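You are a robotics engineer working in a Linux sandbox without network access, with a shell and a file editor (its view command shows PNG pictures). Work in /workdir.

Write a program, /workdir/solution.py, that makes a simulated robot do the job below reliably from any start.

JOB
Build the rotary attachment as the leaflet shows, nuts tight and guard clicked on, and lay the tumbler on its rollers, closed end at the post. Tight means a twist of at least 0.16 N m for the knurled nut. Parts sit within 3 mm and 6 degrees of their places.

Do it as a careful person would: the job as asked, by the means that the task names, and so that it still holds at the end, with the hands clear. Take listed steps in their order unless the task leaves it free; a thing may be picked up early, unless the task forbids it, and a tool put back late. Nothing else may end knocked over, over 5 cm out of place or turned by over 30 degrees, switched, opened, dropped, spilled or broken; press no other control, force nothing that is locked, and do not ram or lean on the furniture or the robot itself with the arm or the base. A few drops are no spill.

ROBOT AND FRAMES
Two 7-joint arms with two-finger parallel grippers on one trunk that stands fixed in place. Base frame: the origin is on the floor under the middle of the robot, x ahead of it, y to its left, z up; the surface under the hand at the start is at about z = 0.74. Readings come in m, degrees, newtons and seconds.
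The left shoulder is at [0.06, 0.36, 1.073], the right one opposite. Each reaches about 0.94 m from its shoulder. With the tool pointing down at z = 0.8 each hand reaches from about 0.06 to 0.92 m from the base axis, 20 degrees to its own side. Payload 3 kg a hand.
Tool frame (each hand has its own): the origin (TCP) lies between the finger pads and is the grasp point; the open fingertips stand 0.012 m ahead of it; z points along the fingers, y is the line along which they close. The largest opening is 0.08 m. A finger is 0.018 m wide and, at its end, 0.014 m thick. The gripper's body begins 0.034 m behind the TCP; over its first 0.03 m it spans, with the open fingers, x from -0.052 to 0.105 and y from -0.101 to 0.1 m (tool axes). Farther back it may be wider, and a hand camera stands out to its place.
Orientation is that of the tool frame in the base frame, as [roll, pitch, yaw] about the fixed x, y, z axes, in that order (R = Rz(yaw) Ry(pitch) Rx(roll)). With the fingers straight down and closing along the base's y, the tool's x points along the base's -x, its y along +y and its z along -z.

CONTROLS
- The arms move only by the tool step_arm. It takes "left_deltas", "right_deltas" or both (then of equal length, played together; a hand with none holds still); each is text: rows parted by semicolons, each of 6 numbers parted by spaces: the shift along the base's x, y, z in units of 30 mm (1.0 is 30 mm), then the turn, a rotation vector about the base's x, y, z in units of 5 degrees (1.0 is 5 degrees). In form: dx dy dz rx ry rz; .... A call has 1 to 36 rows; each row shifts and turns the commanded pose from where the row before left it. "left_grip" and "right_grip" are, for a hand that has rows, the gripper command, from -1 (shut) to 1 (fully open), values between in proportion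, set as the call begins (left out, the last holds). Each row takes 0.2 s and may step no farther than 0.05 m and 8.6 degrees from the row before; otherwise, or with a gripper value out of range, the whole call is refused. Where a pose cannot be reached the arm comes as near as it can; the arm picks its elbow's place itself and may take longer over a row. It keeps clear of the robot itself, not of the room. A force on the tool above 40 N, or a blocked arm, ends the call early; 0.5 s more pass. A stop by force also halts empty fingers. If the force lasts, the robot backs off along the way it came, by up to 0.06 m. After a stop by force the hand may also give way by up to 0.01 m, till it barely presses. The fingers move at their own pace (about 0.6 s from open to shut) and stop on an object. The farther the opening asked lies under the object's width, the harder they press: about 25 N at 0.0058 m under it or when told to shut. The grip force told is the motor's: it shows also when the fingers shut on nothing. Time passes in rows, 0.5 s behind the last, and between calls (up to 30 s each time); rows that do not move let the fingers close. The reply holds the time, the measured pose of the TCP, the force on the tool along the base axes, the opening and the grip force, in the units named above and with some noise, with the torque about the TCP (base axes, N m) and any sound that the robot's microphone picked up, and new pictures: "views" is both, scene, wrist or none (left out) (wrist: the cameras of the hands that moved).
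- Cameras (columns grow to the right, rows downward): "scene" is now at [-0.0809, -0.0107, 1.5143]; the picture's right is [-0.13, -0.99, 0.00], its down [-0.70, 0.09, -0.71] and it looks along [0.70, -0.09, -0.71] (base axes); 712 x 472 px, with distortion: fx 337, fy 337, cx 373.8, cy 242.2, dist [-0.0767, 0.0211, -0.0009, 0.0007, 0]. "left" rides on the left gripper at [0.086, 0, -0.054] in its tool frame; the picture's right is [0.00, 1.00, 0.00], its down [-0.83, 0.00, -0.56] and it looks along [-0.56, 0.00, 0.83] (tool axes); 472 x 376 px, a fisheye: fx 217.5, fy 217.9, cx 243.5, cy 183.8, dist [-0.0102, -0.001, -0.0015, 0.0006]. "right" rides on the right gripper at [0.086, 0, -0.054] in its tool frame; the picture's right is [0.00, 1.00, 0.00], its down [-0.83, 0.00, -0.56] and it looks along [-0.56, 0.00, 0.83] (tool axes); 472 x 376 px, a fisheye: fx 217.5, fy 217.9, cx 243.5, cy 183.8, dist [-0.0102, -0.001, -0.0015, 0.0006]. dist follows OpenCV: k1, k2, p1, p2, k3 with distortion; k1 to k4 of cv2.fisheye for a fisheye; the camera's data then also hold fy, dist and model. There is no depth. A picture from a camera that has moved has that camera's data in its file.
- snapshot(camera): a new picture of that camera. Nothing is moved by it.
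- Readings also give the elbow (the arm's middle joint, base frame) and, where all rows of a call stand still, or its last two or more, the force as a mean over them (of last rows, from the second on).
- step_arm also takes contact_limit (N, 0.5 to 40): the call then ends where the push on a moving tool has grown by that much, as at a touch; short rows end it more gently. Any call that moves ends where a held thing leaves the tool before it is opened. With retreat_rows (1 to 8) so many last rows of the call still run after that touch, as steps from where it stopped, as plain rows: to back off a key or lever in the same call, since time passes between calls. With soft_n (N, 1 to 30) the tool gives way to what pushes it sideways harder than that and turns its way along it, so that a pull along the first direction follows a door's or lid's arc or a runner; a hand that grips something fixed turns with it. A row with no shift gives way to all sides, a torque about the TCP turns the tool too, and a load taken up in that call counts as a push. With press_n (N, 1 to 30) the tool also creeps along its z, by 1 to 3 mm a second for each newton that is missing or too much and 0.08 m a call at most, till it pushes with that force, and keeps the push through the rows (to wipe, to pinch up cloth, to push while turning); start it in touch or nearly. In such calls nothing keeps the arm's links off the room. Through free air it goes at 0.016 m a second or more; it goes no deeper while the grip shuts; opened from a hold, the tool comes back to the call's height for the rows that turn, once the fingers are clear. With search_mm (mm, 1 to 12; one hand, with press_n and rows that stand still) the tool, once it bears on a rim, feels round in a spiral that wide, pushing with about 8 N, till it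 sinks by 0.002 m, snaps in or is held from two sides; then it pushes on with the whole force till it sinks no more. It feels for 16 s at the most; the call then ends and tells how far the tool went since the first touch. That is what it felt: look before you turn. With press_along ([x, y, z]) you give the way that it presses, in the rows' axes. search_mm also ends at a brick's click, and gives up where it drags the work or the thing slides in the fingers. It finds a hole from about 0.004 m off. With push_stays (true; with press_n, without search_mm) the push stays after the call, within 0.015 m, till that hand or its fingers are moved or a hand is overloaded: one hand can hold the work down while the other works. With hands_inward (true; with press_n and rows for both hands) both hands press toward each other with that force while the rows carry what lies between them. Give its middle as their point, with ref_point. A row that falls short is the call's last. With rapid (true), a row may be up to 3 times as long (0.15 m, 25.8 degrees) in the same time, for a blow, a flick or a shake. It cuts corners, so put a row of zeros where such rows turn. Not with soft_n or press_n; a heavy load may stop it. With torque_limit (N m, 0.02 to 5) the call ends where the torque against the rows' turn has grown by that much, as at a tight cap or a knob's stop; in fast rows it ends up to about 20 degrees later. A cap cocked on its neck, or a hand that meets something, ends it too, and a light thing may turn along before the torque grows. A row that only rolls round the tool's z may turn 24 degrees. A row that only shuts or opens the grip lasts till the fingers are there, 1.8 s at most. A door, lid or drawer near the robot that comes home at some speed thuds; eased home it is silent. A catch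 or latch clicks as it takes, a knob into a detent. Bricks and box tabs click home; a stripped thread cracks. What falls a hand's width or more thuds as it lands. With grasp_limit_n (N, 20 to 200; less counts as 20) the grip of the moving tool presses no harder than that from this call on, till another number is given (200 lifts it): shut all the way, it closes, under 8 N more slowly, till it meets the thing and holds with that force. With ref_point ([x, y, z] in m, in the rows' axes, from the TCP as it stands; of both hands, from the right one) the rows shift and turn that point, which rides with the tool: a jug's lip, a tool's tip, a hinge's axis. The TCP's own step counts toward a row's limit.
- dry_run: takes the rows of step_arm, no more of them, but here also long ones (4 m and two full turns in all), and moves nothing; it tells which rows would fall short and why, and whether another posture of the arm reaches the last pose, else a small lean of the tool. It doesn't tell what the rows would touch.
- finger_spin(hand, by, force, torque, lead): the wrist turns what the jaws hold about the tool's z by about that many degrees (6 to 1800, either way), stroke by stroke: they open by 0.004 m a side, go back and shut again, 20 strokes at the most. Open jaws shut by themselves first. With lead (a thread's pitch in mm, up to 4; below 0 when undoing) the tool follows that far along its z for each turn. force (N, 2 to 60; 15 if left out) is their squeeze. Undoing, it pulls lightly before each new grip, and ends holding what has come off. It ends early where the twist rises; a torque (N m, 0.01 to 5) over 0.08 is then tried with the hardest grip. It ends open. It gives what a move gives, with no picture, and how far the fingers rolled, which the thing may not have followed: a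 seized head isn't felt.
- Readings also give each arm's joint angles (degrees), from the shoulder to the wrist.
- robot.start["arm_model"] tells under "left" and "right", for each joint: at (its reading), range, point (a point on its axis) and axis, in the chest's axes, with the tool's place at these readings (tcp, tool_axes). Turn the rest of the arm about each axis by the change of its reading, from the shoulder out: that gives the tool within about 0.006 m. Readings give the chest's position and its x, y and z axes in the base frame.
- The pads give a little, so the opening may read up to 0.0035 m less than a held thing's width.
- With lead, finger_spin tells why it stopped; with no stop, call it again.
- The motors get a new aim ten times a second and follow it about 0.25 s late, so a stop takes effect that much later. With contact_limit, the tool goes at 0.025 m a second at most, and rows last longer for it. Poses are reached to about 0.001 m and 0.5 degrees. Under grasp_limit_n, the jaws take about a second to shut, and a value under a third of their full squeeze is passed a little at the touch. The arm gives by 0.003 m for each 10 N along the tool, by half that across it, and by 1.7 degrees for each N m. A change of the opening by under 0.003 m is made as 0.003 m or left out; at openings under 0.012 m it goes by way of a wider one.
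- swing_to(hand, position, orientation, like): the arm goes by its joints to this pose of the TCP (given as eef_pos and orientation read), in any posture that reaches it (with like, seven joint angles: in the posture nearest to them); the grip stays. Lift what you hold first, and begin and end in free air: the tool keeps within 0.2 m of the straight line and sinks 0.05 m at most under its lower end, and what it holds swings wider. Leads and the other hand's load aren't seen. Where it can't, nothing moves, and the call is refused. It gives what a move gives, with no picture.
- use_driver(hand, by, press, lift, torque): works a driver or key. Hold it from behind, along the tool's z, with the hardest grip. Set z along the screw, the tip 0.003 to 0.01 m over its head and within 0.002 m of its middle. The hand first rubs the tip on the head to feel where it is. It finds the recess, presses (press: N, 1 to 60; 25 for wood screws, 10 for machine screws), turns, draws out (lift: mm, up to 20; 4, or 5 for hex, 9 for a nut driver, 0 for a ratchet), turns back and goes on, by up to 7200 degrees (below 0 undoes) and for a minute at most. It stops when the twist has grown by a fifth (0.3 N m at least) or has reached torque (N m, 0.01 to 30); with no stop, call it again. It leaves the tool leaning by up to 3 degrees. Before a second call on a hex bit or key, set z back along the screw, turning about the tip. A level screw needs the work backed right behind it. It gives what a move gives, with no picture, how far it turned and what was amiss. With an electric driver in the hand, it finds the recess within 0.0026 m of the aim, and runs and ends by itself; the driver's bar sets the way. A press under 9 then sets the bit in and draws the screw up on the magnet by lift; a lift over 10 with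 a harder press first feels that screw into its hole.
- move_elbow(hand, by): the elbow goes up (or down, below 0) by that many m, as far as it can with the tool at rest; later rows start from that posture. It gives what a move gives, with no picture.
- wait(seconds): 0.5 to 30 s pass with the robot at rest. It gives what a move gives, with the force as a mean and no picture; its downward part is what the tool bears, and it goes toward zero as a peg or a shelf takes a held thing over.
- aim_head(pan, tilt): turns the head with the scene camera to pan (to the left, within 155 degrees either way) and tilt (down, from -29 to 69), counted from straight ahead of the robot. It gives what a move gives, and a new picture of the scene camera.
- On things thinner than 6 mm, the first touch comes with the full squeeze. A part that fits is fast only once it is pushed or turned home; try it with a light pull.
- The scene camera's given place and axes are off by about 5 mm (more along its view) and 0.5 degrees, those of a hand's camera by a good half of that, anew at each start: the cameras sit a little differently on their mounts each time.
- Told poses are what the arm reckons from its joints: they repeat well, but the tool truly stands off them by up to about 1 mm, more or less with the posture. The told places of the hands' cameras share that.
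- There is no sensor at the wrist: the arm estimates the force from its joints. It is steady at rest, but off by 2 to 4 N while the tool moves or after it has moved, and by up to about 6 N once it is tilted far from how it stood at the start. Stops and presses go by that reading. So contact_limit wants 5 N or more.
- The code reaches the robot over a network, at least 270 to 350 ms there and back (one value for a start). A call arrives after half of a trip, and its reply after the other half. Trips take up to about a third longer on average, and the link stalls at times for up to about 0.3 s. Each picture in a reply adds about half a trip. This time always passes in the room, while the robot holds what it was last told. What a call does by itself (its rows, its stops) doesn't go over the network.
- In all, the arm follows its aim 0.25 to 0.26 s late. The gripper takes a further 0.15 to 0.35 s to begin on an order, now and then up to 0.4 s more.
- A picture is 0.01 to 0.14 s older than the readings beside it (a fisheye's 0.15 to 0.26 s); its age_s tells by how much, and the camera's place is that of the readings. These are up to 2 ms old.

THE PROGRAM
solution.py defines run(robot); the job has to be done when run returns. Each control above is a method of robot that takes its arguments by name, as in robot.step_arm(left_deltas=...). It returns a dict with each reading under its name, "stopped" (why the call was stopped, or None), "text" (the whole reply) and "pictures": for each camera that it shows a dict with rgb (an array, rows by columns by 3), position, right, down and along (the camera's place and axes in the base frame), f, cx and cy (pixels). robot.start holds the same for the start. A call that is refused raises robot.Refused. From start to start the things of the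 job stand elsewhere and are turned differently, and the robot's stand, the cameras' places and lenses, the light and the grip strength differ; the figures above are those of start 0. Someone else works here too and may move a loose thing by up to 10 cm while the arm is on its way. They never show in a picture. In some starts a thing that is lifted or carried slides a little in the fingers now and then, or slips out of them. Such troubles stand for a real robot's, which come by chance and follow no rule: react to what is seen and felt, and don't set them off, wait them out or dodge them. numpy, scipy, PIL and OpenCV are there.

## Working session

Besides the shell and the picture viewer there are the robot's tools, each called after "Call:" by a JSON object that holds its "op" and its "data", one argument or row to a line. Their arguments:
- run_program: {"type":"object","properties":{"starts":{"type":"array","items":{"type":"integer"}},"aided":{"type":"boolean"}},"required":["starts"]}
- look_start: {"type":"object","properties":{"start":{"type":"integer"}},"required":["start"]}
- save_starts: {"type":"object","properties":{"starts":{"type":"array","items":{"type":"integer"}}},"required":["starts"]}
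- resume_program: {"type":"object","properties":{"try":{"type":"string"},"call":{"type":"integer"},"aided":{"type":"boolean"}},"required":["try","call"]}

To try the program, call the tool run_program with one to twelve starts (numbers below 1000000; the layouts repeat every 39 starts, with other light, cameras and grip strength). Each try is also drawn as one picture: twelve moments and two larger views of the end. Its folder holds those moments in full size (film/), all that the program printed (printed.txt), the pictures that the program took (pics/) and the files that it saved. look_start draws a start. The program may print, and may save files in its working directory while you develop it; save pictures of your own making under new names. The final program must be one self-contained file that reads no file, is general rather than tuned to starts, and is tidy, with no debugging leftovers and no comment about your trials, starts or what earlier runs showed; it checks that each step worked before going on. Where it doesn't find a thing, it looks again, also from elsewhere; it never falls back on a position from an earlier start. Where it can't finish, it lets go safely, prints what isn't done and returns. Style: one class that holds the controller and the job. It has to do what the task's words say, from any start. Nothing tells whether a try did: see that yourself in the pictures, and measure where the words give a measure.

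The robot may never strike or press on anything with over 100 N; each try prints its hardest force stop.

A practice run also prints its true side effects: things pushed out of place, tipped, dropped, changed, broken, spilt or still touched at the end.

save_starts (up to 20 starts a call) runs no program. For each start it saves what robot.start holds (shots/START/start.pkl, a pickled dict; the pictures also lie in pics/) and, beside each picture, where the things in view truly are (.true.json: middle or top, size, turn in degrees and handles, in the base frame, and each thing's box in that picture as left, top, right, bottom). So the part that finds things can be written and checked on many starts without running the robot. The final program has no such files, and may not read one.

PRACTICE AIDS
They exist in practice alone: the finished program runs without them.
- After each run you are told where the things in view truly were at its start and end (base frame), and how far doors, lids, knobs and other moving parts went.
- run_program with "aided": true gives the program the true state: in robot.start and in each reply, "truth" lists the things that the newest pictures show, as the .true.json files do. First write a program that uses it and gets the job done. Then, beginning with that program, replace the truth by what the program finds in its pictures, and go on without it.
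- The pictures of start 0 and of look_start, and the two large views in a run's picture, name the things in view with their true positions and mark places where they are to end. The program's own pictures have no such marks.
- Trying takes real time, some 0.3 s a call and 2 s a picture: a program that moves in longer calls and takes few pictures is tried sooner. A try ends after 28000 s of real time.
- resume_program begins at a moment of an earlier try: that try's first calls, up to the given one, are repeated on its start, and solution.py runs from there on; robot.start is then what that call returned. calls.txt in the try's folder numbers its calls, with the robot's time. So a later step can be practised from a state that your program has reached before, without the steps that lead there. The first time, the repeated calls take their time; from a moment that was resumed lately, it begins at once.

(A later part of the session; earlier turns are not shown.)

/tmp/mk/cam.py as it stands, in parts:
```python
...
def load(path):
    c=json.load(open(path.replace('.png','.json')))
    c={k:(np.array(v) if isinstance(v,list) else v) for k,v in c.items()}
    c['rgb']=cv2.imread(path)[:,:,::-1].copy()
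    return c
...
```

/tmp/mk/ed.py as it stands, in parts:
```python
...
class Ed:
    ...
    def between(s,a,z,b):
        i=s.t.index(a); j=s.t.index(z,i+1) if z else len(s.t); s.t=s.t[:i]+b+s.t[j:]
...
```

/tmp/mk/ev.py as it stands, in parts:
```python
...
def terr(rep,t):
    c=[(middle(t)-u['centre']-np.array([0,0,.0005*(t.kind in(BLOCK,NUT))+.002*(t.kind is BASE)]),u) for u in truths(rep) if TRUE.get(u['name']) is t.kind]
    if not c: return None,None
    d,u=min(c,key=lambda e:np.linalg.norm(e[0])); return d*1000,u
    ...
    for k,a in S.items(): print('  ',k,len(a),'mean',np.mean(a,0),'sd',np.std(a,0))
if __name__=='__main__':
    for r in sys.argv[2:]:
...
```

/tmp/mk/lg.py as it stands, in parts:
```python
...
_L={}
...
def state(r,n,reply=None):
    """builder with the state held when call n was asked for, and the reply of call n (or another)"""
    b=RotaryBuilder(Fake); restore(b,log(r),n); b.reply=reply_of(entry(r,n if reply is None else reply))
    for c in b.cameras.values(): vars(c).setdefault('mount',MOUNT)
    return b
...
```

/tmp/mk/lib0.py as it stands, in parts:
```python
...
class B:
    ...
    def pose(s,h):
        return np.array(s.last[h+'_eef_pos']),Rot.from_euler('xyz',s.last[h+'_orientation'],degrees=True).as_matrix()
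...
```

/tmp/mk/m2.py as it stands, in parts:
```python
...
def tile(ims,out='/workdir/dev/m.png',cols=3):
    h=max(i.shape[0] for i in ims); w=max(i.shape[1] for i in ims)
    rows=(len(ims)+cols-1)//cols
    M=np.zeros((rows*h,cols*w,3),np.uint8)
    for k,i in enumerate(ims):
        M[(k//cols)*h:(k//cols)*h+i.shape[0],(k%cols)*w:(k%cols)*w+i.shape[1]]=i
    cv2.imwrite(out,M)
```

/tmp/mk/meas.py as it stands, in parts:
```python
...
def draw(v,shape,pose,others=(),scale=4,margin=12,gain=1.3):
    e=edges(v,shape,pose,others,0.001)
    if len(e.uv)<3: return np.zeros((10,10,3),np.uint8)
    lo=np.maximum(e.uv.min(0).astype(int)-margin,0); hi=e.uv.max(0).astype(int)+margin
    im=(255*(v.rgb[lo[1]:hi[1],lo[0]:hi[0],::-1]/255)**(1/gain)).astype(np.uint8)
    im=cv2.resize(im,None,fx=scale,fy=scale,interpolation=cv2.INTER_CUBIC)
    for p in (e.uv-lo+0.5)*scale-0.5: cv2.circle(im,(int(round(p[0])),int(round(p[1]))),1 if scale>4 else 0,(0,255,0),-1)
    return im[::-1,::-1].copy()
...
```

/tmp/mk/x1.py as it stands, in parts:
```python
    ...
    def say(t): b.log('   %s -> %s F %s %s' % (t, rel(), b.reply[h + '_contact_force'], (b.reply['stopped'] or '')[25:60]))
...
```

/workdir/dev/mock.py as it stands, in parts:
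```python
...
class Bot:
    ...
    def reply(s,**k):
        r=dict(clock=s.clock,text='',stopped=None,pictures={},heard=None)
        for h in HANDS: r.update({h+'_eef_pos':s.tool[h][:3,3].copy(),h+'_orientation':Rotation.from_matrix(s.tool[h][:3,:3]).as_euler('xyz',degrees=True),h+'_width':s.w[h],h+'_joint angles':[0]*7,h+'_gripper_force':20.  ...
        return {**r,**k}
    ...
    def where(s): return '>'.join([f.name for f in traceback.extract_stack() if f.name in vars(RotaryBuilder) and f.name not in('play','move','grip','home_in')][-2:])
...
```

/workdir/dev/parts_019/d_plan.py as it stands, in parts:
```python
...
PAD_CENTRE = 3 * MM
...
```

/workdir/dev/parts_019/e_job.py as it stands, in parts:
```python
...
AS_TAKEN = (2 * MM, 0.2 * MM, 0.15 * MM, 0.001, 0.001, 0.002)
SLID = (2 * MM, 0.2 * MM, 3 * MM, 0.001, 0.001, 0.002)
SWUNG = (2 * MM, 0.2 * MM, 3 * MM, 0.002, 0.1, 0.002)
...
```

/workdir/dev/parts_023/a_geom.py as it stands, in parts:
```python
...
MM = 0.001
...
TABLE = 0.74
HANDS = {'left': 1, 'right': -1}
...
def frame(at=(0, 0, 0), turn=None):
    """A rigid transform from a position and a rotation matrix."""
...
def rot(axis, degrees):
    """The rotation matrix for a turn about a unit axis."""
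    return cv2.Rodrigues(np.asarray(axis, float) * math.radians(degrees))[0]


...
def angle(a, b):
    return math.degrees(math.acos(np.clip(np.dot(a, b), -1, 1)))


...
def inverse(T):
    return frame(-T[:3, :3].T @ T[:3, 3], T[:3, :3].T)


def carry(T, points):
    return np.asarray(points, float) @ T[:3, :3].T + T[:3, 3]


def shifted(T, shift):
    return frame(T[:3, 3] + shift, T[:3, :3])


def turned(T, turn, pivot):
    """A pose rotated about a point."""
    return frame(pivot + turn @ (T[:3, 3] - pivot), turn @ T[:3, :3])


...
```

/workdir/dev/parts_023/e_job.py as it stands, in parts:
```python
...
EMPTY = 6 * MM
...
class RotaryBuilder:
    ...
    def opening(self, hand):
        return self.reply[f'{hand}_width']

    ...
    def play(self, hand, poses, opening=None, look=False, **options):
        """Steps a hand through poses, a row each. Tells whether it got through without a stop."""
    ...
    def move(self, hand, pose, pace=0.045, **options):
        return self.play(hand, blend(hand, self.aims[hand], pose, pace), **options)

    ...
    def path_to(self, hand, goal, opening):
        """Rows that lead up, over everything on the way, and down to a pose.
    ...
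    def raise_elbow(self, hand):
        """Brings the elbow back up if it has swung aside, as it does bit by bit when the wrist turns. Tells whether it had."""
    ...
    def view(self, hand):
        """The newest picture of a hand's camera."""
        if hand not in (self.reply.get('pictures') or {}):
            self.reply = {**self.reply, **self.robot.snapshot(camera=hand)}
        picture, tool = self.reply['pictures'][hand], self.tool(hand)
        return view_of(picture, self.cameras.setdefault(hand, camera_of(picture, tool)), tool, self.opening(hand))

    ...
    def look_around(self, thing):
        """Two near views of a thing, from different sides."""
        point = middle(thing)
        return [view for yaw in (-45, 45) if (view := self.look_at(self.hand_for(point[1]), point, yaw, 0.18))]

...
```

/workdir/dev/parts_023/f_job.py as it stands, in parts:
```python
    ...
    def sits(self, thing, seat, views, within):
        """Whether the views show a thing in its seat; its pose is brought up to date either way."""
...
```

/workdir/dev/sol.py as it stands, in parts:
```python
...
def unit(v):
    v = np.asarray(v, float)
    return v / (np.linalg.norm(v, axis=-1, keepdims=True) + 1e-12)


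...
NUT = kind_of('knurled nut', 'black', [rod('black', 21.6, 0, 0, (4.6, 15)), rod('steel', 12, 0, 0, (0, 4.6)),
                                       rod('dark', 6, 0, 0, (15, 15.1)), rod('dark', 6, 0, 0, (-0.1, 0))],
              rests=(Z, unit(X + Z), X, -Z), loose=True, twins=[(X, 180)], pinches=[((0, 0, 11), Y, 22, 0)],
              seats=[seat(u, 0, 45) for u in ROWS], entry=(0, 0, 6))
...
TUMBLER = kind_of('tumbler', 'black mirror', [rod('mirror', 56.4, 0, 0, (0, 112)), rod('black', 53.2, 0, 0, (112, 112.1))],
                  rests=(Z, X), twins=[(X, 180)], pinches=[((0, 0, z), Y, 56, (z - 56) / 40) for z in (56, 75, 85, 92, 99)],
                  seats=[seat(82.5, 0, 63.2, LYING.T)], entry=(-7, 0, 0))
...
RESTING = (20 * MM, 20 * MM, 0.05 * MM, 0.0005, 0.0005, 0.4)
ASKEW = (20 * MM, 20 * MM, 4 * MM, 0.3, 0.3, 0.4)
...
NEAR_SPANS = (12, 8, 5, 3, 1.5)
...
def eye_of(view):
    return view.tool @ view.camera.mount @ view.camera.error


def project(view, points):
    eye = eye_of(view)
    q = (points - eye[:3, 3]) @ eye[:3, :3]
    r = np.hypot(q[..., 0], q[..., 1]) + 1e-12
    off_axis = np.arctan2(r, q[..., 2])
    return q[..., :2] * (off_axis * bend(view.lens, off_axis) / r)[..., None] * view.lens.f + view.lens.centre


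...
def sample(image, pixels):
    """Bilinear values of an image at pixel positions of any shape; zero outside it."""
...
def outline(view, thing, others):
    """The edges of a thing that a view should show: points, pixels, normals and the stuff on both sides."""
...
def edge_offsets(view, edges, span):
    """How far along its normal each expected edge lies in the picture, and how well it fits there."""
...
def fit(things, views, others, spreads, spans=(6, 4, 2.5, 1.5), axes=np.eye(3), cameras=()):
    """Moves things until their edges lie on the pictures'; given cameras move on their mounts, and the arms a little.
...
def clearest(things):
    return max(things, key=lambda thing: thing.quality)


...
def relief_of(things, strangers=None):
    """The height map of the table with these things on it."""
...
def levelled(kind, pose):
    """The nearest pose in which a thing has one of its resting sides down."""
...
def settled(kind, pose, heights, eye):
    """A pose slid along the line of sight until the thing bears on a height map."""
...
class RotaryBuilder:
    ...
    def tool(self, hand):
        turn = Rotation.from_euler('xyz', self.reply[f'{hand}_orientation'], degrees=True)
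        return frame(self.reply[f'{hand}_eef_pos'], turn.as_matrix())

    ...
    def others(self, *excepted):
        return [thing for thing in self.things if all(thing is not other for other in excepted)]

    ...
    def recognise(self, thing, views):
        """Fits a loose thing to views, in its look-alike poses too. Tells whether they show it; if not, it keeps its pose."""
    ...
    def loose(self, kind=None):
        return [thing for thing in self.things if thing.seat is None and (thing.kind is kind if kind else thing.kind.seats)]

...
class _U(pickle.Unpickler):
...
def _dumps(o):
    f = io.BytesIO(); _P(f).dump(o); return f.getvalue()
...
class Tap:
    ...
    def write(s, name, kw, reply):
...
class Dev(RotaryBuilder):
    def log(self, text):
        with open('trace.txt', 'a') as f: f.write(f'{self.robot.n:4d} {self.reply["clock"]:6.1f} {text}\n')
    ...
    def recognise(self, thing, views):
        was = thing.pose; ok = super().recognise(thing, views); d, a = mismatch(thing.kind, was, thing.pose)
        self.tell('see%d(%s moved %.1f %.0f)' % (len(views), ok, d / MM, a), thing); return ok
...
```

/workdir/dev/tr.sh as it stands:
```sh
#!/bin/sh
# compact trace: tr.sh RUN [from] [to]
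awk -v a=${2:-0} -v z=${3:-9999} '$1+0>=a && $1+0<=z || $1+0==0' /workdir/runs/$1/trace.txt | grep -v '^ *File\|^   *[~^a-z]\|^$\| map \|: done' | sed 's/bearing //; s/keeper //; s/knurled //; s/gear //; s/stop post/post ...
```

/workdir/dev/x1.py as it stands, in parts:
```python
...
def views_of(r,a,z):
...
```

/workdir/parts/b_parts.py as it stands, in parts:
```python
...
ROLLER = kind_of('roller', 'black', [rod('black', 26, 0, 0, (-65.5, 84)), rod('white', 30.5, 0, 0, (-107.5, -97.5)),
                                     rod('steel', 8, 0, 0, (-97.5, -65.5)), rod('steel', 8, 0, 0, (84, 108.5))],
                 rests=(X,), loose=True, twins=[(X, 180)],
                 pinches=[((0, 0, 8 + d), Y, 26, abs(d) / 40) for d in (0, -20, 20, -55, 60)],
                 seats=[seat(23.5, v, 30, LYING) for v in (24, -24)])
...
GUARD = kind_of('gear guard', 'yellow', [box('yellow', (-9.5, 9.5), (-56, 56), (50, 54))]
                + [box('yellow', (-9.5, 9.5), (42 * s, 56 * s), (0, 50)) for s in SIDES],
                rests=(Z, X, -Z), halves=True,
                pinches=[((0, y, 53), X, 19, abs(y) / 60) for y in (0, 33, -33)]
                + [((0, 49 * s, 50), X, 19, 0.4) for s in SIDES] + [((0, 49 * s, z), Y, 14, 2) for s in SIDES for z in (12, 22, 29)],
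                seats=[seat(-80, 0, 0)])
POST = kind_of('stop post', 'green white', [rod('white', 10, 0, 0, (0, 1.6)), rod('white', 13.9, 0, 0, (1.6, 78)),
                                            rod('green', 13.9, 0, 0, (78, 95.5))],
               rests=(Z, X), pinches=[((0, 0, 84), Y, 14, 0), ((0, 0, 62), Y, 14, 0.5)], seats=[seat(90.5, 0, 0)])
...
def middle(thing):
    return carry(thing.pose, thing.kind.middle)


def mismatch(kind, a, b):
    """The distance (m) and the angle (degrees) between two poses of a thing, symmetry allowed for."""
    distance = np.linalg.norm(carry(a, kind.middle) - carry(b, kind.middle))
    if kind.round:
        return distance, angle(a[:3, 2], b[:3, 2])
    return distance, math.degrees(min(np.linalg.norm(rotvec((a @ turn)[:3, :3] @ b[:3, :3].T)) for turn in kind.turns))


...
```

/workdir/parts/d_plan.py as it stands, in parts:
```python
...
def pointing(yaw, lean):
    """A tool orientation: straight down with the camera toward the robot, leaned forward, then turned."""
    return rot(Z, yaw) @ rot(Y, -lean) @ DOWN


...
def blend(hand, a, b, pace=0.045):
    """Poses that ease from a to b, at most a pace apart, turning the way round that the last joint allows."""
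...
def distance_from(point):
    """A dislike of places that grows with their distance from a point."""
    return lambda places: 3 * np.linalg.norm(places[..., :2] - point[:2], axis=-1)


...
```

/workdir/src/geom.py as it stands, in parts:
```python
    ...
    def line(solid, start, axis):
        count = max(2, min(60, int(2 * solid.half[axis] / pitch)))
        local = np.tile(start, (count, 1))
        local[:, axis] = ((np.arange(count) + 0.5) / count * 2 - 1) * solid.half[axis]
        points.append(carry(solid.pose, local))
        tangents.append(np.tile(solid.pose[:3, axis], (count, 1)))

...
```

```bash
cd /workdir/dev && export OMP_NUM_THREADS=1; cat > z7.py <<'E'
from x1 import *
from ev import terr
for r,a,z,kind in (('023_start166',390,391,GUARD),('023_start166',420,421,GUARD),('023_start160',197,198,ROLLER)):
    b=state(r,z); V=views_of(r,a,z); t=min(b.loose(kind),key=lambda t:np.linalg.norm(middle(t)-V[-1].tool[:3,3])) ; print(r,[v.stack[-30:] for v in V],terr(b.reply,t)[0]); ok=b.recognise(t,V); print('  ',ok,say(t),terr(b.reply,t)[0])
E
python z7.py; cd ..; sh dev/tr.sh 023_start160 194 206 | cut -c1-125
```

```text
023_start166 ['unt>look_around>look_at>travel', 'unt>look_around>look_at>travel'] [-2.88 -0.87  3.71]
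   True gear guard    [660.2  18.6 770.4] yaw   92.8 tilt  90.6 q 0.61 n 222 [-4.75  0.59  8.41]
023_start166 ['unt>look_around>look_at>travel', 'unt>look_around>look_at>travel'] [-3.39 -0.79  2.69]
   True gear guard    [660.8   9.  768.2] yaw   91.7 tilt  90.1 q 0.64 n 292 [-5.2   0.99  8.15]
 194 706.4 * the fingers did not close on the roller as they should
 196 710.4 take roller left final cost 6.8 leans [15, 16] tight 0
 201 733.1 see1(True moved 6.1 1) roller q0.80 [730 -98 760] err [0.5 -0.8 4.2] yaw -166.5/-125.0 t 90.0/92Traceback (most recent call last):
  File "/workdir/dev/z7.py", line 4, in <module>
    b=state(r,z); V=views_of(r,a,z); t=min(b.loose(kind),key=lambda t:np.linalg.norm(middle(t)-V[-1].tool[:3,3])) ; print(r,[v.stack[-30:] for v in V],terr(b.reply,t)[0]); ok=b.recognise(t,V); print('  ',ok,say(t),terr(b.reply,t)[0])
                                       ~~~^^^^^^^^^^^^^^^^^^^^^^^^^^^^^^^^^^^^^^^^^^^^^^^^^^^^^^^^^^^^^^^^^^^^^^^
  File "/workdir/dev/z7.py", line 4, in <lambda>
    b=state(r,z); V=views_of(r,a,z); t=min(b.loose(kind),key=lambda t:np.linalg.norm(middle(t)-V[-1].tool[:3,3])) ; print(r,[v.stack[-30:] for v in V],terr(b.reply,t)[0]); ok=b.recognise(t,V); print('  ',ok,say(t),terr(b.reply,t)[0])
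                                                                                               ~^^^^
IndexError: list index out of range
```

```bash
cd /workdir/dev && export OMP_NUM_THREADS=1; cat > z7.py <<'E'
from x1 import *
from ev import terr
r,a,z,kind='023_start166',390,391,GUARD
b=state(r,z); V=views_of(r,a,z); t=b.loose(kind)[0]; o=b.others(t)
free=Record(kind=kind,pose=t.pose); fit([free],V,o,[ASKEW],NEAR_SPANS); print('free',say(free),terr(b.reply,free)[0])
lev=Record(kind=kind,pose=settled(kind,levelled(kind,free.pose),relief_of(o),eye_of(V[0])[:3,3])); print(terr(b.reply,lev)[0]); fit([lev],V,o,[RESTING],NEAR_SPANS); print('lev',say(lev),terr(b.reply,lev)[0])
for v in V: v.name=str(v.n)
tile([draw(v,[free]+o,3,40) for v in V],cols=2)
E
python z7.py
```

```text
free gear guard    [664.9  18.7 760.8] yaw   92.8 tilt  90.6 q 0.61 n 258 [-0.09  0.68 -1.2 ]
[-4.84  5.2   8.66]
lev gear guard    [662.3  16.2 770.7] yaw   93.2 tilt  90.0 q 0.28 n 303 [-2.66 -1.8   8.67]
```

View /workdir/dev/m.png

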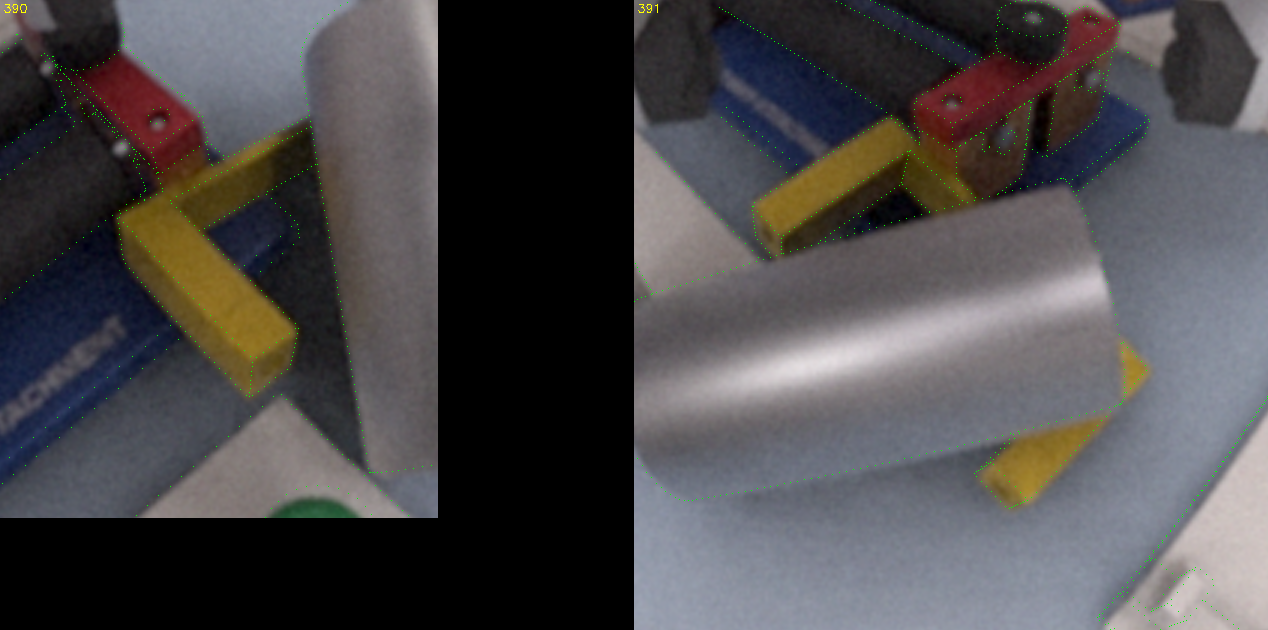

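```bash
cd /workdir/dev && export OMP_NUM_THREADS=1; python - <<'E'
from ed import Ed
with Ed('parts/d_plan.py') as R:
    R.between("    distance, turn = mismatch(kind, best.pose, free.pose)\n","    if len(views) == 1:\n",'''    distance, turn = mismatch(kind, best.pose, free.pose)
    leeway = (5.5 if len(views) > 1 else 12) * MM
    if distance + kind.radius * math.radians(turn) < leeway and turn < 4:
        best.quality = max(best.quality, free.quality - 0.03)
    elif free.quality > best.quality + 0.04:
        best, bearing = free, settled(kind, free.pose, heights, eye)
        sunk = max(0, TABLE - carry(free.pose, kind.skin)[:, 2].min())
        if abs(bearing[2, 3] - free.pose[2, 3]) < leeway / 2 + sunk:
            best.pose = bearing
''')
with Ed('parts/e_job.py') as R:
    R('''        self.working = hand
        path = self.path_to(''','''        self.working = hand
        if not self.held and abs(self.reply[f'{hand}_joint angles'][0]) > 100:
            self.untwist(hand)
        path = self.path_to(''')
    R('''    def rise(self):
''','''    def untwist(self, hand):
        """Turns the shoulder back if it has come round the wrong way, which cuts the reach. With the upper arm upright, the hand stays put."""
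        place = (0.59, 0.26 * HANDS[hand], 1.03)
        self.play(hand, self.path_to(hand, frame(place, pointing(0, 0)), self.opening(hand)))
        self.raise_elbow(hand)
        with contextlib.suppress(self.robot.Refused):
            self.reply = self.robot.swing_to(hand=hand, position=list(place), orientation=[180, 0, 180], like=EASY_POSTURE)
            self.aims[hand] = self.tool(hand)

    def rise(self):
''')
    R("NUT_TWIST = 0.16\n","NUT_TWIST = 0.16\nEASY_POSTURE = [5, 3, 5, 123, 0, 54, 11]\n")
    R('''            return 12 * nearness.sum(1) + 2 * distance_from(middle(thing))(places) + 15 * np.maximum(0, places[:, 0] - 0.78)
''','''            outside = 15 * np.maximum(0, places[:, 0] - 0.78) + 40 * kind.round * np.maximum(0, 0.67 - places[:, 0])
            return 12 * nearness.sum(1) + (4 if kind.round else 2) * distance_from(middle(thing))(places) + outside
''')
    R('''        raise RuntimeError(f'no {kind.name} was found')''','''        self.setbacks += 3
        raise RuntimeError(f'no {kind.name} was found')''')
with Ed('parts/f_job.py') as R:
    R('''            self.move(way.hand, shifted(start, way.shift), 0.006, contact_limit=16)
''','''            path = [start] * 4 + blend(way.hand, start, shifted(start, way.shift), 0.009)
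            self.play(way.hand, path, press_n=7, press_along=[0, 0, -1], soft_n=14)
''')
    R('''        """Whether a thing sits in its seat, by the view at hand or else by a look from two sides."""
        return self.sits(thing, seat, [view], 2.5 * MM) or self.sits(thing, seat, self.look_around(thing), 3.5 * MM)
''','''        """Whether a thing sits in its seat, by the view at hand or else by a look from two sides. One view doesn't tell if the post leans."""
        if thing.kind is not POST and self.sits(thing, seat, [view], 2.5 * MM):
            return True
        return self.sits(thing, seat, self.look_around(thing), 3.5 * MM)
''')
with Ed('parts/a_geom.py') as R:
    R("import itertools\n","import contextlib\nimport itertools\n")
E
head -30 ../parts/a_geom.py; cat > ev4.py <<'E'
# held post: all hypotheses' merits against truth
from ev import *
for r in sys.argv[1:]:
    for e in log(r)[:-1]:
        for h in (e['reply'].get('pictures') or {}):
            if h in HANDS and e['n'] and e['stack'].endswith('insert>travel'):
                b=state(r,e['n']); t=b.held
                if t is None or t.kind is not POST: continue
                v=b.view(h)
                if v.opening<EMPTY: continue
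                axes,pads=v.tool[:3,:3]@t.axes,carry(v.tool,PAD_CENTRE*Z); kind=Record(shape=POST.shape,middle=carry(inverse(t.taken),PAD_CENTRE*Z)); s=''
                for nm,sp,turns,downs in (('as',AS_TAKEN,[0],[0]),('slid',SLID,[0],[0,6,12]),('swung',SWUNG,[0,12,-12,25,-25],[0,6,12])):
                    G=[]
                    for turn in turns:
                        for down in downs:
                            g=Record(kind=kind,pose=shifted(turned(v.tool@t.taken,rot(axes[:,1],turn),pads),-down*MM*axes[:,2])); fit([g],[v],b.others(t),[sp],NEAR_SPANS,axes); G.append(g)
                    g=clearest(G); g.kind=POST; d,u=terr(b.reply,g); s+=' | %s q%.2f n%d t%.1f e%.1f'%(nm,g.quality,g.support,angle(g.pose[:3,2],Z),np.linalg.norm(d[:2]) if u else -1)
                print(r[-7:],e['n'],'true tilt',u and u['tilt'],s,flush=True)
    __import__('lg')._L.clear()
E
cd .. && ./build.sh && cd dev && python ev4.py $(cd /workdir/runs; ls -d 023_* 022_*)
```

```text
"""Builds the rotary attachment in the leaflet's order and lays the tumbler on its rollers.

Every part has a model made of boxes and rods. The hand cameras find the parts by colour and fit the
models to the edges in the pictures; the same models give a height map against which grasps, paths
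and hand-overs are planned. Each part is looked at before it is taken, in the hand above its pins,
and again when it is seated.
"""
import contextlib
import itertools
import math
from functools import lru_cache
from types import SimpleNamespace as Record

import cv2
import numpy as np
from scipy import ndimage
from scipy.spatial.transform import Rotation

MM = 0.001
X, Y, Z = np.eye(3)
TABLE = 0.74
HANDS = {'left': 1, 'right': -1}


# ---------------------------------------------------------------------------------------- geometry

def frame(at=(0, 0, 0), turn=None):
    """A rigid transform from a position and a rotation matrix."""
    T = np.eye(4)
    T[:3, 3] = at
tart120 460 true tilt 0  | as q0.67 n89 t0.0 e2.8 | slid q0.68 n88 t0.0 e2.1 | swung q0.68 n87 t0.5 e1.2
tart120 461 true tilt 0  | as q0.67 n98 t0.0 e2.8 | slid q0.66 n96 t0.0 e2.1 | swung q0.66 n96 t0.2 e2.6
tart124 397 true tilt 0  | as q0.62 n91 t0.1 e3.5 | slid q0.68 n87 t0.1 e1.5 | swung q0.68 n88 t0.3 e1.7
tart124 398 true tilt 0  | as q0.62 n102 t0.1 e4.3 | slid q0.67 n97 t0.1 e2.1 | swung q0.67 n98 t0.2 e2.4
tart125 403 true tilt 1  | as q0.63 n116 t0.3 e1.0 | slid q0.63 n117 t0.3 e1.2 | swung q0.64 n112 t0.5 e0.5
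tart125 404 true tilt 0  | as q0.60 n117 t0.2 e0.4 | slid q0.60 n116 t0.2 e0.4 | swung q0.60 n116 t0.3 e0.3
tart131 367 true tilt 1  | as q0.45 n121 t0.1 e5.1 | slid q0.71 n129 t0.1 e1.7 | swung q0.71 n125 t0.6 e1.1
tart131 368 true tilt 12  | as q0.46 n118 t11.4 e6.0 | slid q0.60 n121 t11.4 e0.8 | swung q0.60 n125 t1.7 e3.2
tart132 327 true tilt 0  | as q0.77 n113 t0.4 e2.8 | slid q0.77 n113 t0.4 e2.7 | swung q0.80 n114 t1.2 e3.8
tart132 328 true tilt 0  | as q0.67 n118 t0.3 e2.9 | slid q0.68 n120 t0.3 e3.9 | swung q0.70 n112 t12.4 e7.2
tart142 344 true tilt 0  | as q0.72 n108 t0.1 e2.2 | slid q0.72 n108 t0.1 e2.4 | swung q0.72 n107 t0.1 e2.5
tart142 345 true tilt 0  | as q0.72 n116 t0.1 e1.9 | slid q0.73 n113 t0.1 e2.2 | swung q0.73 n112 t0.4 e2.6
tart149 327 true tilt 0  | as q0.70 n122 t0.1 e1.2 | slid q0.75 n124 t0.1 e3.0 | swung q0.77 n126 t0.9 e4.0
tart149 328 true tilt 0  | as q0.62 n121 t0.1 e0.6 | slid q0.66 n121 t0.1 e3.6 | swung q0.69 n117 t11.3 e6.3
tart154 501 true tilt 1  | as q0.47 n74 t0.2 e1.5 | slid q0.48 n74 t0.2 e1.9 | swung q0.48 n73 t0.5 e1.8
tart154 503 true tilt 0  | as q0.42 n74 t0.2 e0.9 | slid q0.42 n74 t0.2 e0.9 | swung q0.42 n74 t0.3 e0.8
tart154 504 true tilt 0  | as q0.40 n92 t0.2 e0.4 | slid q0.44 n94 t0.2 e1.1 | swung q0.44 n94 t0.1 e1.1
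tart154 513 true tilt 1  | as q0.65 n89 t0.0 e3.4 | slid q0.67 n88 t0.0 e1.5 | swung q0.72 n87 t1.1 e2.8
tart154 514 true tilt 1  | as q0.64 n96 t0.0 e4.4 | slid q0.65 n96 t0.0 e2.9 | swung q0.71 n97 t1.5 e3.9
tart155 276 true tilt 0  | as q0.65 n113 t0.2 e3.1 | slid q0.65 n113 t0.2 e2.4 | swung q0.68 n108 t1.5 e0.7
tart155 277 true tilt 0  | as q0.64 n118 t0.1 e3.1 | slid q0.64 n118 t0.2 e2.7 | swung q0.65 n112 t1.0 e1.4
tart160 431 true tilt 0  | as q0.69 n114 t0.3 e2.2 | slid q0.70 n112 t0.4 e1.3 | swung q0.70 n112 t1.1 e0.7
tart160 432 true tilt 0  | as q0.69 n118 t0.1 e2.0 | slid q0.69 n115 t0.1 e1.3 | swung q0.69 n118 t0.2 e1.8
tart161 432 true tilt 1  | as q0.58 n119 t0.3 e2.1 | slid q0.61 n120 t0.3 e3.0 | swung q0.63 n114 t1.4 e1.5
tart161 433 true tilt 0  | as q0.57 n117 t0.1 e1.8 | slid q0.58 n120 t0.1 e2.6 | swung q0.57 n120 t0.2 e2.3
tart162 531 true tilt 1  | as q0.56 n99 t0.2 e2.2 | slid q0.57 n93 t0.2 e1.3 | swung q0.59 n94 t0.3 e1.1
tart162 532 true tilt 1  | as q0.60 n108 t0.2 e2.8 | slid q0.59 n108 t0.2 e2.5 | swung q0.61 n102 t0.3 e2.4
tart163 518 true tilt 0  | as q0.60 n102 t0.2 e1.3 | slid q0.76 n110 t0.2 e0.6 | swung q0.81 n110 t1.1 e0.8
tart163 519 true tilt 1  | as q0.57 n102 t1.2 e2.1 | slid q0.70 n110 t1.2 e0.6 | swung q0.72 n107 t0.2 e0.5
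tart164 488 true tilt 0  | as q0.68 n108 t0.3 e2.2 | slid q0.70 n111 t0.3 e2.6 | swung q0.71 n111 t0.7 e2.8
tart164 489 true tilt 0  | as q0.67 n115 t0.0 e2.6 | slid q0.68 n115 t0.0 e2.8 | swung q0.69 n116 t0.6 e3.8
tart165 446 true tilt 6  | as q0.68 n125 t0.2 e4.3 | slid q0.68 n125 t0.2 e3.7 | swung q0.68 n123 t6.3 e2.6
tart165 447 true tilt 6  | as q0.67 n120 t0.2 e4.4 | slid q0.68 n120 t0.2 e4.1 | swung q0.69 n118 t3.1 e6.5
tart166 535 true tilt 0  | as q0.66 n112 t0.3 e2.0 | slid q0.66 n111 t0.3 e2.5 | swung q0.66 n112 t0.4 e2.2
tart166 536 true tilt 0  | as q0.61 n115 t0.2 e1.8 | slid q0.63 n115 t0.2 e2.5 | swung q0.64 n111 t1.0 e1.5
tart169 553 true tilt 0  | as q0.62 n136 t0.3 e1.0 | slid q0.65 n138 t0.3 e2.1 | swung q0.65 n132 t0.3 e2.3
tart169 554 true tilt 0  | as q0.57 n122 t0.1 e1.3 | slid q0.61 n125 t0.1 e3.0 | swung q0.60 n123 t0.1 e3.0
tart170 482 true tilt 0  | as q0.51 n167 t0.2 e1.3 | slid q0.52 n168 t0.2 e1.1 | swung q0.51 n169 t0.1 e1.1
tart170 484 true tilt 0  | as q0.53 n167 t0.1 e0.6 | slid q0.54 n168 t0.1 e0.7 | swung q0.54 n167 t0.7 e0.6
tart170 485 true tilt 0  | as q0.52 n167 t0.1 e1.1 | slid q0.54 n168 t0.1 e1.0 | swung q0.55 n168 t0.7 e1.0
tart170 487 true tilt 0  | as q0.50 n167 t0.1 e0.6 | slid q0.53 n168 t0.1 e0.7 | swung q0.53 n169 t6.8 e0.7
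tart171 518 true tilt 0  | as q0.68 n119 t0.1 e0.4 | slid q0.76 n121 t0.1 e2.2 | swung q0.78 n121 t0.2 e2.4
tart171 519 true tilt 0  | as q0.65 n118 t0.1 e1.4 | slid q0.72 n121 t0.1 e3.3 | swung q0.72 n121 t0.1 e3.3
```

```bash
cd /workdir/dev && export OMP_NUM_THREADS=1; cat > ev5.py <<'E'
# collects held-post cases into a pickle
from ev import *
import sol
out=[]
for r in sys.argv[1:]:
    for e in log(r)[:-1]:
        for h in (e['reply'].get('pictures') or {}):
            if h in HANDS and e['n'] and e['stack'].endswith('insert>travel'):
                b=state(r,e['n']); t=b.held
                if t is None or t.kind is not POST: continue
                v=b.view(h); v.rgb=b.reply['pictures'][h]['rgb']
                if v.opening>EMPTY and (u:=terr(b.reply,t)[1]): out.append(Record(r=r,n=e['n'],t=t,v=v,o=b.others(t),u=u))
    __import__('lg')._L.clear()
for c in out:
    for t in c.o+[c.t]: vars(t).pop('relief',None)
open('/tmp/posts.pkl','wb').write(sol._dumps(out)); print(len(out))
E
python ev5.py $(cd /workdir/runs; ls -d 023_* 022_* 020_* 019_* 018_*) 2>&1 | tail -3; cat > ev6.py <<'E'
from ev import *
import sol
C=sol._U(open('/tmp/posts.pkl','rb')).load()
if __name__=='__main__':
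    ims=[]; E=[]
    for c in C:
        raw=c.v.tool@c.t.taken; d=(carry(raw,POST.middle)-c.u['centre'])@c.v.tool[:3,:3]@c.t.axes*1e3; E.append(d)
        true=frame(np.array(c.u['centre'])-POST.middle); eye=eye_of(c.v)[:3,3]; f=unit((eye-true[:3,3])*[1,1,0]); s=np.cross(Z,f)
        g=true[:3,3]+(np.arange(105,-30,-.5)[:,None,None]*Z+np.arange(-14,14,.5)[None,:,None]*s-7*f)*MM
        im=sample(np.ascontiguousarray(c.v.rgb).astype(np.float32),project(c.v,g)); im=(255*(im/255)**.7).clip(0,255).astype(np.uint8)
        cv2.line(im,(0,207),(6,207),(255,0,0)); cv2.line(im,(50,207),(56,207),(255,0,0)); cv2.putText(im,c.r[-3:],(0,10),0,.35,(255,255,0)); cv2.putText(im,str(c.u['tilt']),(0,262),0,.35,(255,255,0)); ims.append(im)
    E=np.array(E); print('raw across',np.round(E[:,0],1)); print('raw up',np.round(E[:,2],1))
    ims+=[ims[0]*0]*(-len(ims)%26)
    cv2.imwrite('m.png',np.vstack([np.hstack(ims[i:i+26]) for i in range(0,len(ims),26)])[...,::-1])
E
python ev6.py
```

```text
65
raw across [-1.3 -1.9 -1.5 -2.1 -2.1 -2.2 -1.6 -1.2 -2.1 -1.5 -2.3 -2.1 -1.7 -1.5 -2.3 -2.5 -2.1 -2.  -2.2 -2.  -1.5 -1.7 -2.4 -2.3 -2.4 -2.8 -1.2 -0.5  1.8  1.4 -1.8 -1.9 -1.7 -1.1 -2.1 -1.5 -1.8 -1.7 -1.5
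 -2.5 -2.7 -2.1 -1.9 -1.7 -1.5 -1.7 -1.5 -2.1 -2.6 -0.1  0.6 -1.8 -2.3 -5.1 -5.2 -2.2 -2.  -0.5 -0.9 -0.8 -0.7 -2.1 -2.4 -0.1 -1.1]
raw up [-0.6 -0.5  0.1  0.2 -0.3 -0.3 -0.1  0.   0.2 -0.6 -0.5 -0.1 -0.  -0.  -0.3  0.1  0.2 -0.4 -0.5 -0.4 -0.1 -0.2  0.4 -0.3 -0.3 -0.2  0.2 -0.2 -6.6 -6.9  0.   0.1  0.2  0.2 -0.7  0.4  0.4 -0.4  0.1
 -0.2  0.1  0.  -0.6  0.1  0.2 -0.9  0.3 -0.1 -0.2 -0.7 -0.6 -0.3 -0.5  0.1  0.2 -0.3  0.1 -0.2 -0.4 -0.8 -0.2 -0.5 -0.2 -1.  -1.5]
```

View /workdir/dev/m.png

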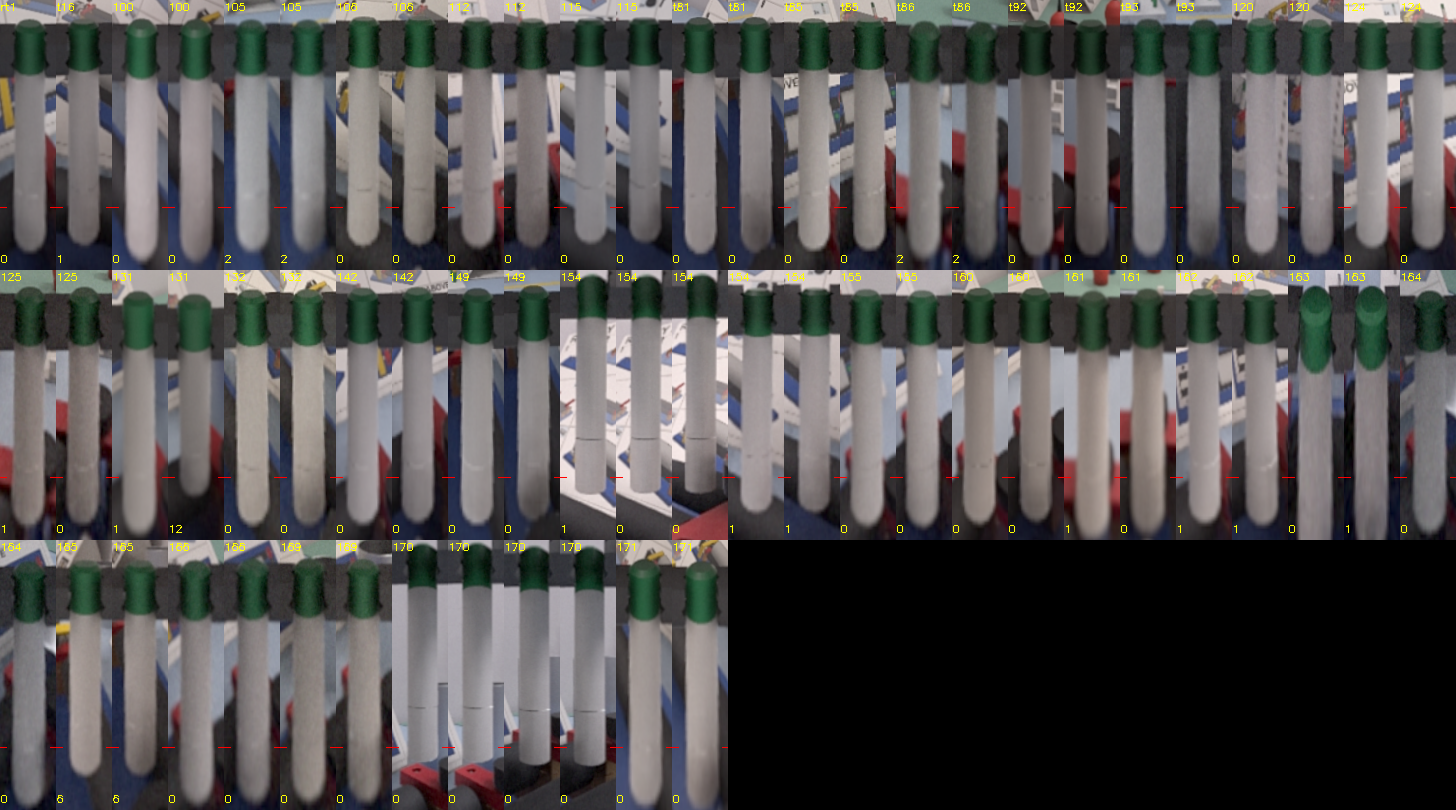

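```bash
cd /workdir/dev && export OMP_NUM_THREADS=1; cat > ev7.py <<'E'
# collects hover cases (all kinds) into a pickle
from ev import *
import sol
out=[]
for r in sys.argv[1:]:
    for e in log(r)[:-1]:
        for h in (e['reply'].get('pictures') or {}):
            if h in HANDS and e['n'] and e['stack'].endswith('take>travel'):
                b=state(r,e['n']); v=b.view(h); t=min(b.loose(),key=lambda t:np.linalg.norm(middle(t)-carry(v.tool,(0,0,.06)))); d,u=terr(b.reply,t)
                if u and np.linalg.norm(d)<5 and t.kind in (POST,TUMBLER,NUT,ROLLER): v.rgb=b.reply['pictures'][h]['rgb']; out.append(Record(r=r,n=e['n'],t=t,v=v,o=b.others(t),u=u))
    __import__('lg')._L.clear()
for c in out:
    for t in c.o+[c.t]: vars(t).pop('relief',None)
open('/tmp/hovers.pkl','wb').write(sol._dumps(out)); print(len(out))
E
python ev7.py $(cd /workdir/runs; ls -d 023_* 022_*) 2>&1 | tail -3; cat > ev8.py <<'E'
from ev import *
import sol
C=sol._U(open('/tmp/hovers.pkl','rb')).load()
def edges_report(cases,pose_of,classify):
    acc={}
    for c in cases:
        t=Record(kind=c.t.kind,pose=pose_of(c)); e=outline(c.v,t,c.o)
        if e is None: continue
        off,m=edge_offsets(c.v,e,4); eye=eye_of(c.v)[:3,3]; L=carry(inverse(t.pose),e.points)*1e3; f=unit(carry(inverse(t.pose),eye)*[1,1,0])
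        mm=np.linalg.norm(e.points-eye,axis=1)/217*1e3
        out=np.where(e.own[0]&~e.own[1],1,np.where(e.own[1]&~e.own[0],-1,0))
        up=np.sign(((project(c.v,e.points+.001*t.pose[:3,2])-e.pixels)*e.normals).sum(1))
        loc={}
        for i in np.nonzero(m>.25)[0]:
            k=classify(L[i],L[i]@f); loc.setdefault(k,[]).append(off[i]*mm[i]*(out[i] if k.startswith('side') else up[i]))
        for k,v in loc.items():
            if len(v)>2: acc.setdefault(k,[]).append(np.mean(v) if k.startswith('side') else np.median(v))
    for k,v in sorted(acc.items()): print('  %-12s n%d mean %.2f sd %.2f mm'%(k,len(v),np.mean(v),np.std(v)))
def cls(p,toward):
    z=p[2]
    if z>95: return 'top near' if toward>3 else 'top far' if toward<-3 else 'x'
    if abs(z-78)<.1: return 'border' if toward>3 else 'x'
    if z<1.7: return 'bottom' if toward>3 else 'x'
    return 'side cap' if z>78 else 'side'
if __name__=='__main__':
    P=[c for c in C if c.t.kind is POST and c.u['tilt']==0]; print(len(P),'z',[int(c.u['centre'][2]*1e3) for c in P],P[0].u.get('size'))
    edges_report(P,lambda c:frame(np.array(c.u['centre'])-[0,0,.048]),cls)
    import ev6; H=[c for c in ev6.C if c.u['tilt']==0]; print('held',len(H))
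    edges_report(H,lambda c:frame(np.array(c.u['centre'])-[0,0,.048]),cls)
E
python ev8.py
```

```text
Traceback (most recent call last):
  File "/workdir/dev/ev8.py", line 3, in <module>
    C=sol._U(open('/tmp/hovers.pkl','rb')).load()
EOFError: Ran out of input
```

```bash
cd /workdir/dev && export OMP_NUM_THREADS=1; free -g | head -2; sed -i 's/out.append(Record(r=r,n=e\[.n.\],t=t,v=v,o=b.others(t),u=u))/v.likeness={}; [vars(x).pop("relief",0) for x in b.things]; out.append(Record(r=r,n=e["n"],t=t,v=v,o=b.others(t),u=u))/; s/(POST,TUMBLER,NUT,ROLLER)/(POST,TUMBLER)/' ev7.py; python ev7.py $(cd /workdir/runs; ls -d 023_* 022_*) 2>&1 | tail -3; python ev8.py
```

```text
               total        used        free      shared  buff/cache   available
Mem:               3           0           3           0           0           3
101
36 z [793, 793, 793, 793, 793, 793, 793, 788, 793, 793, 788, 793, 793, 793, 793, 788, 793, 788, 793, 793, 793, 793, 793, 793, 793, 793, 793, 793, 793, 793, 788, 793, 793, 788, 793, 802] [0.014, 0.014, 0.096]
  border       n34 mean -1.18 sd 0.47 mm
  bottom       n33 mean -0.96 sd 0.44 mm
  side         n36 mean -0.28 sd 0.25 mm
  side cap     n36 mean -0.30 sd 0.14 mm
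  top far      n31 mean -1.29 sd 0.56 mm
  top near     n33 mean 0.28 sd 1.10 mm
  x            n34 mean 0.09 sd 0.44 mm
held 48
  border       n46 mean -0.95 sd 0.55 mm
  bottom       n41 mean -1.35 sd 0.42 mm
  side         n47 mean 0.42 sd 0.19 mm
  side cap     n31 mean 0.33 sd 0.44 mm
  top far      n37 mean -0.13 sd 0.61 mm
  top near     n35 mean -0.36 sd 0.66 mm
  x            n48 mean -0.39 sd 0.51 mm
```

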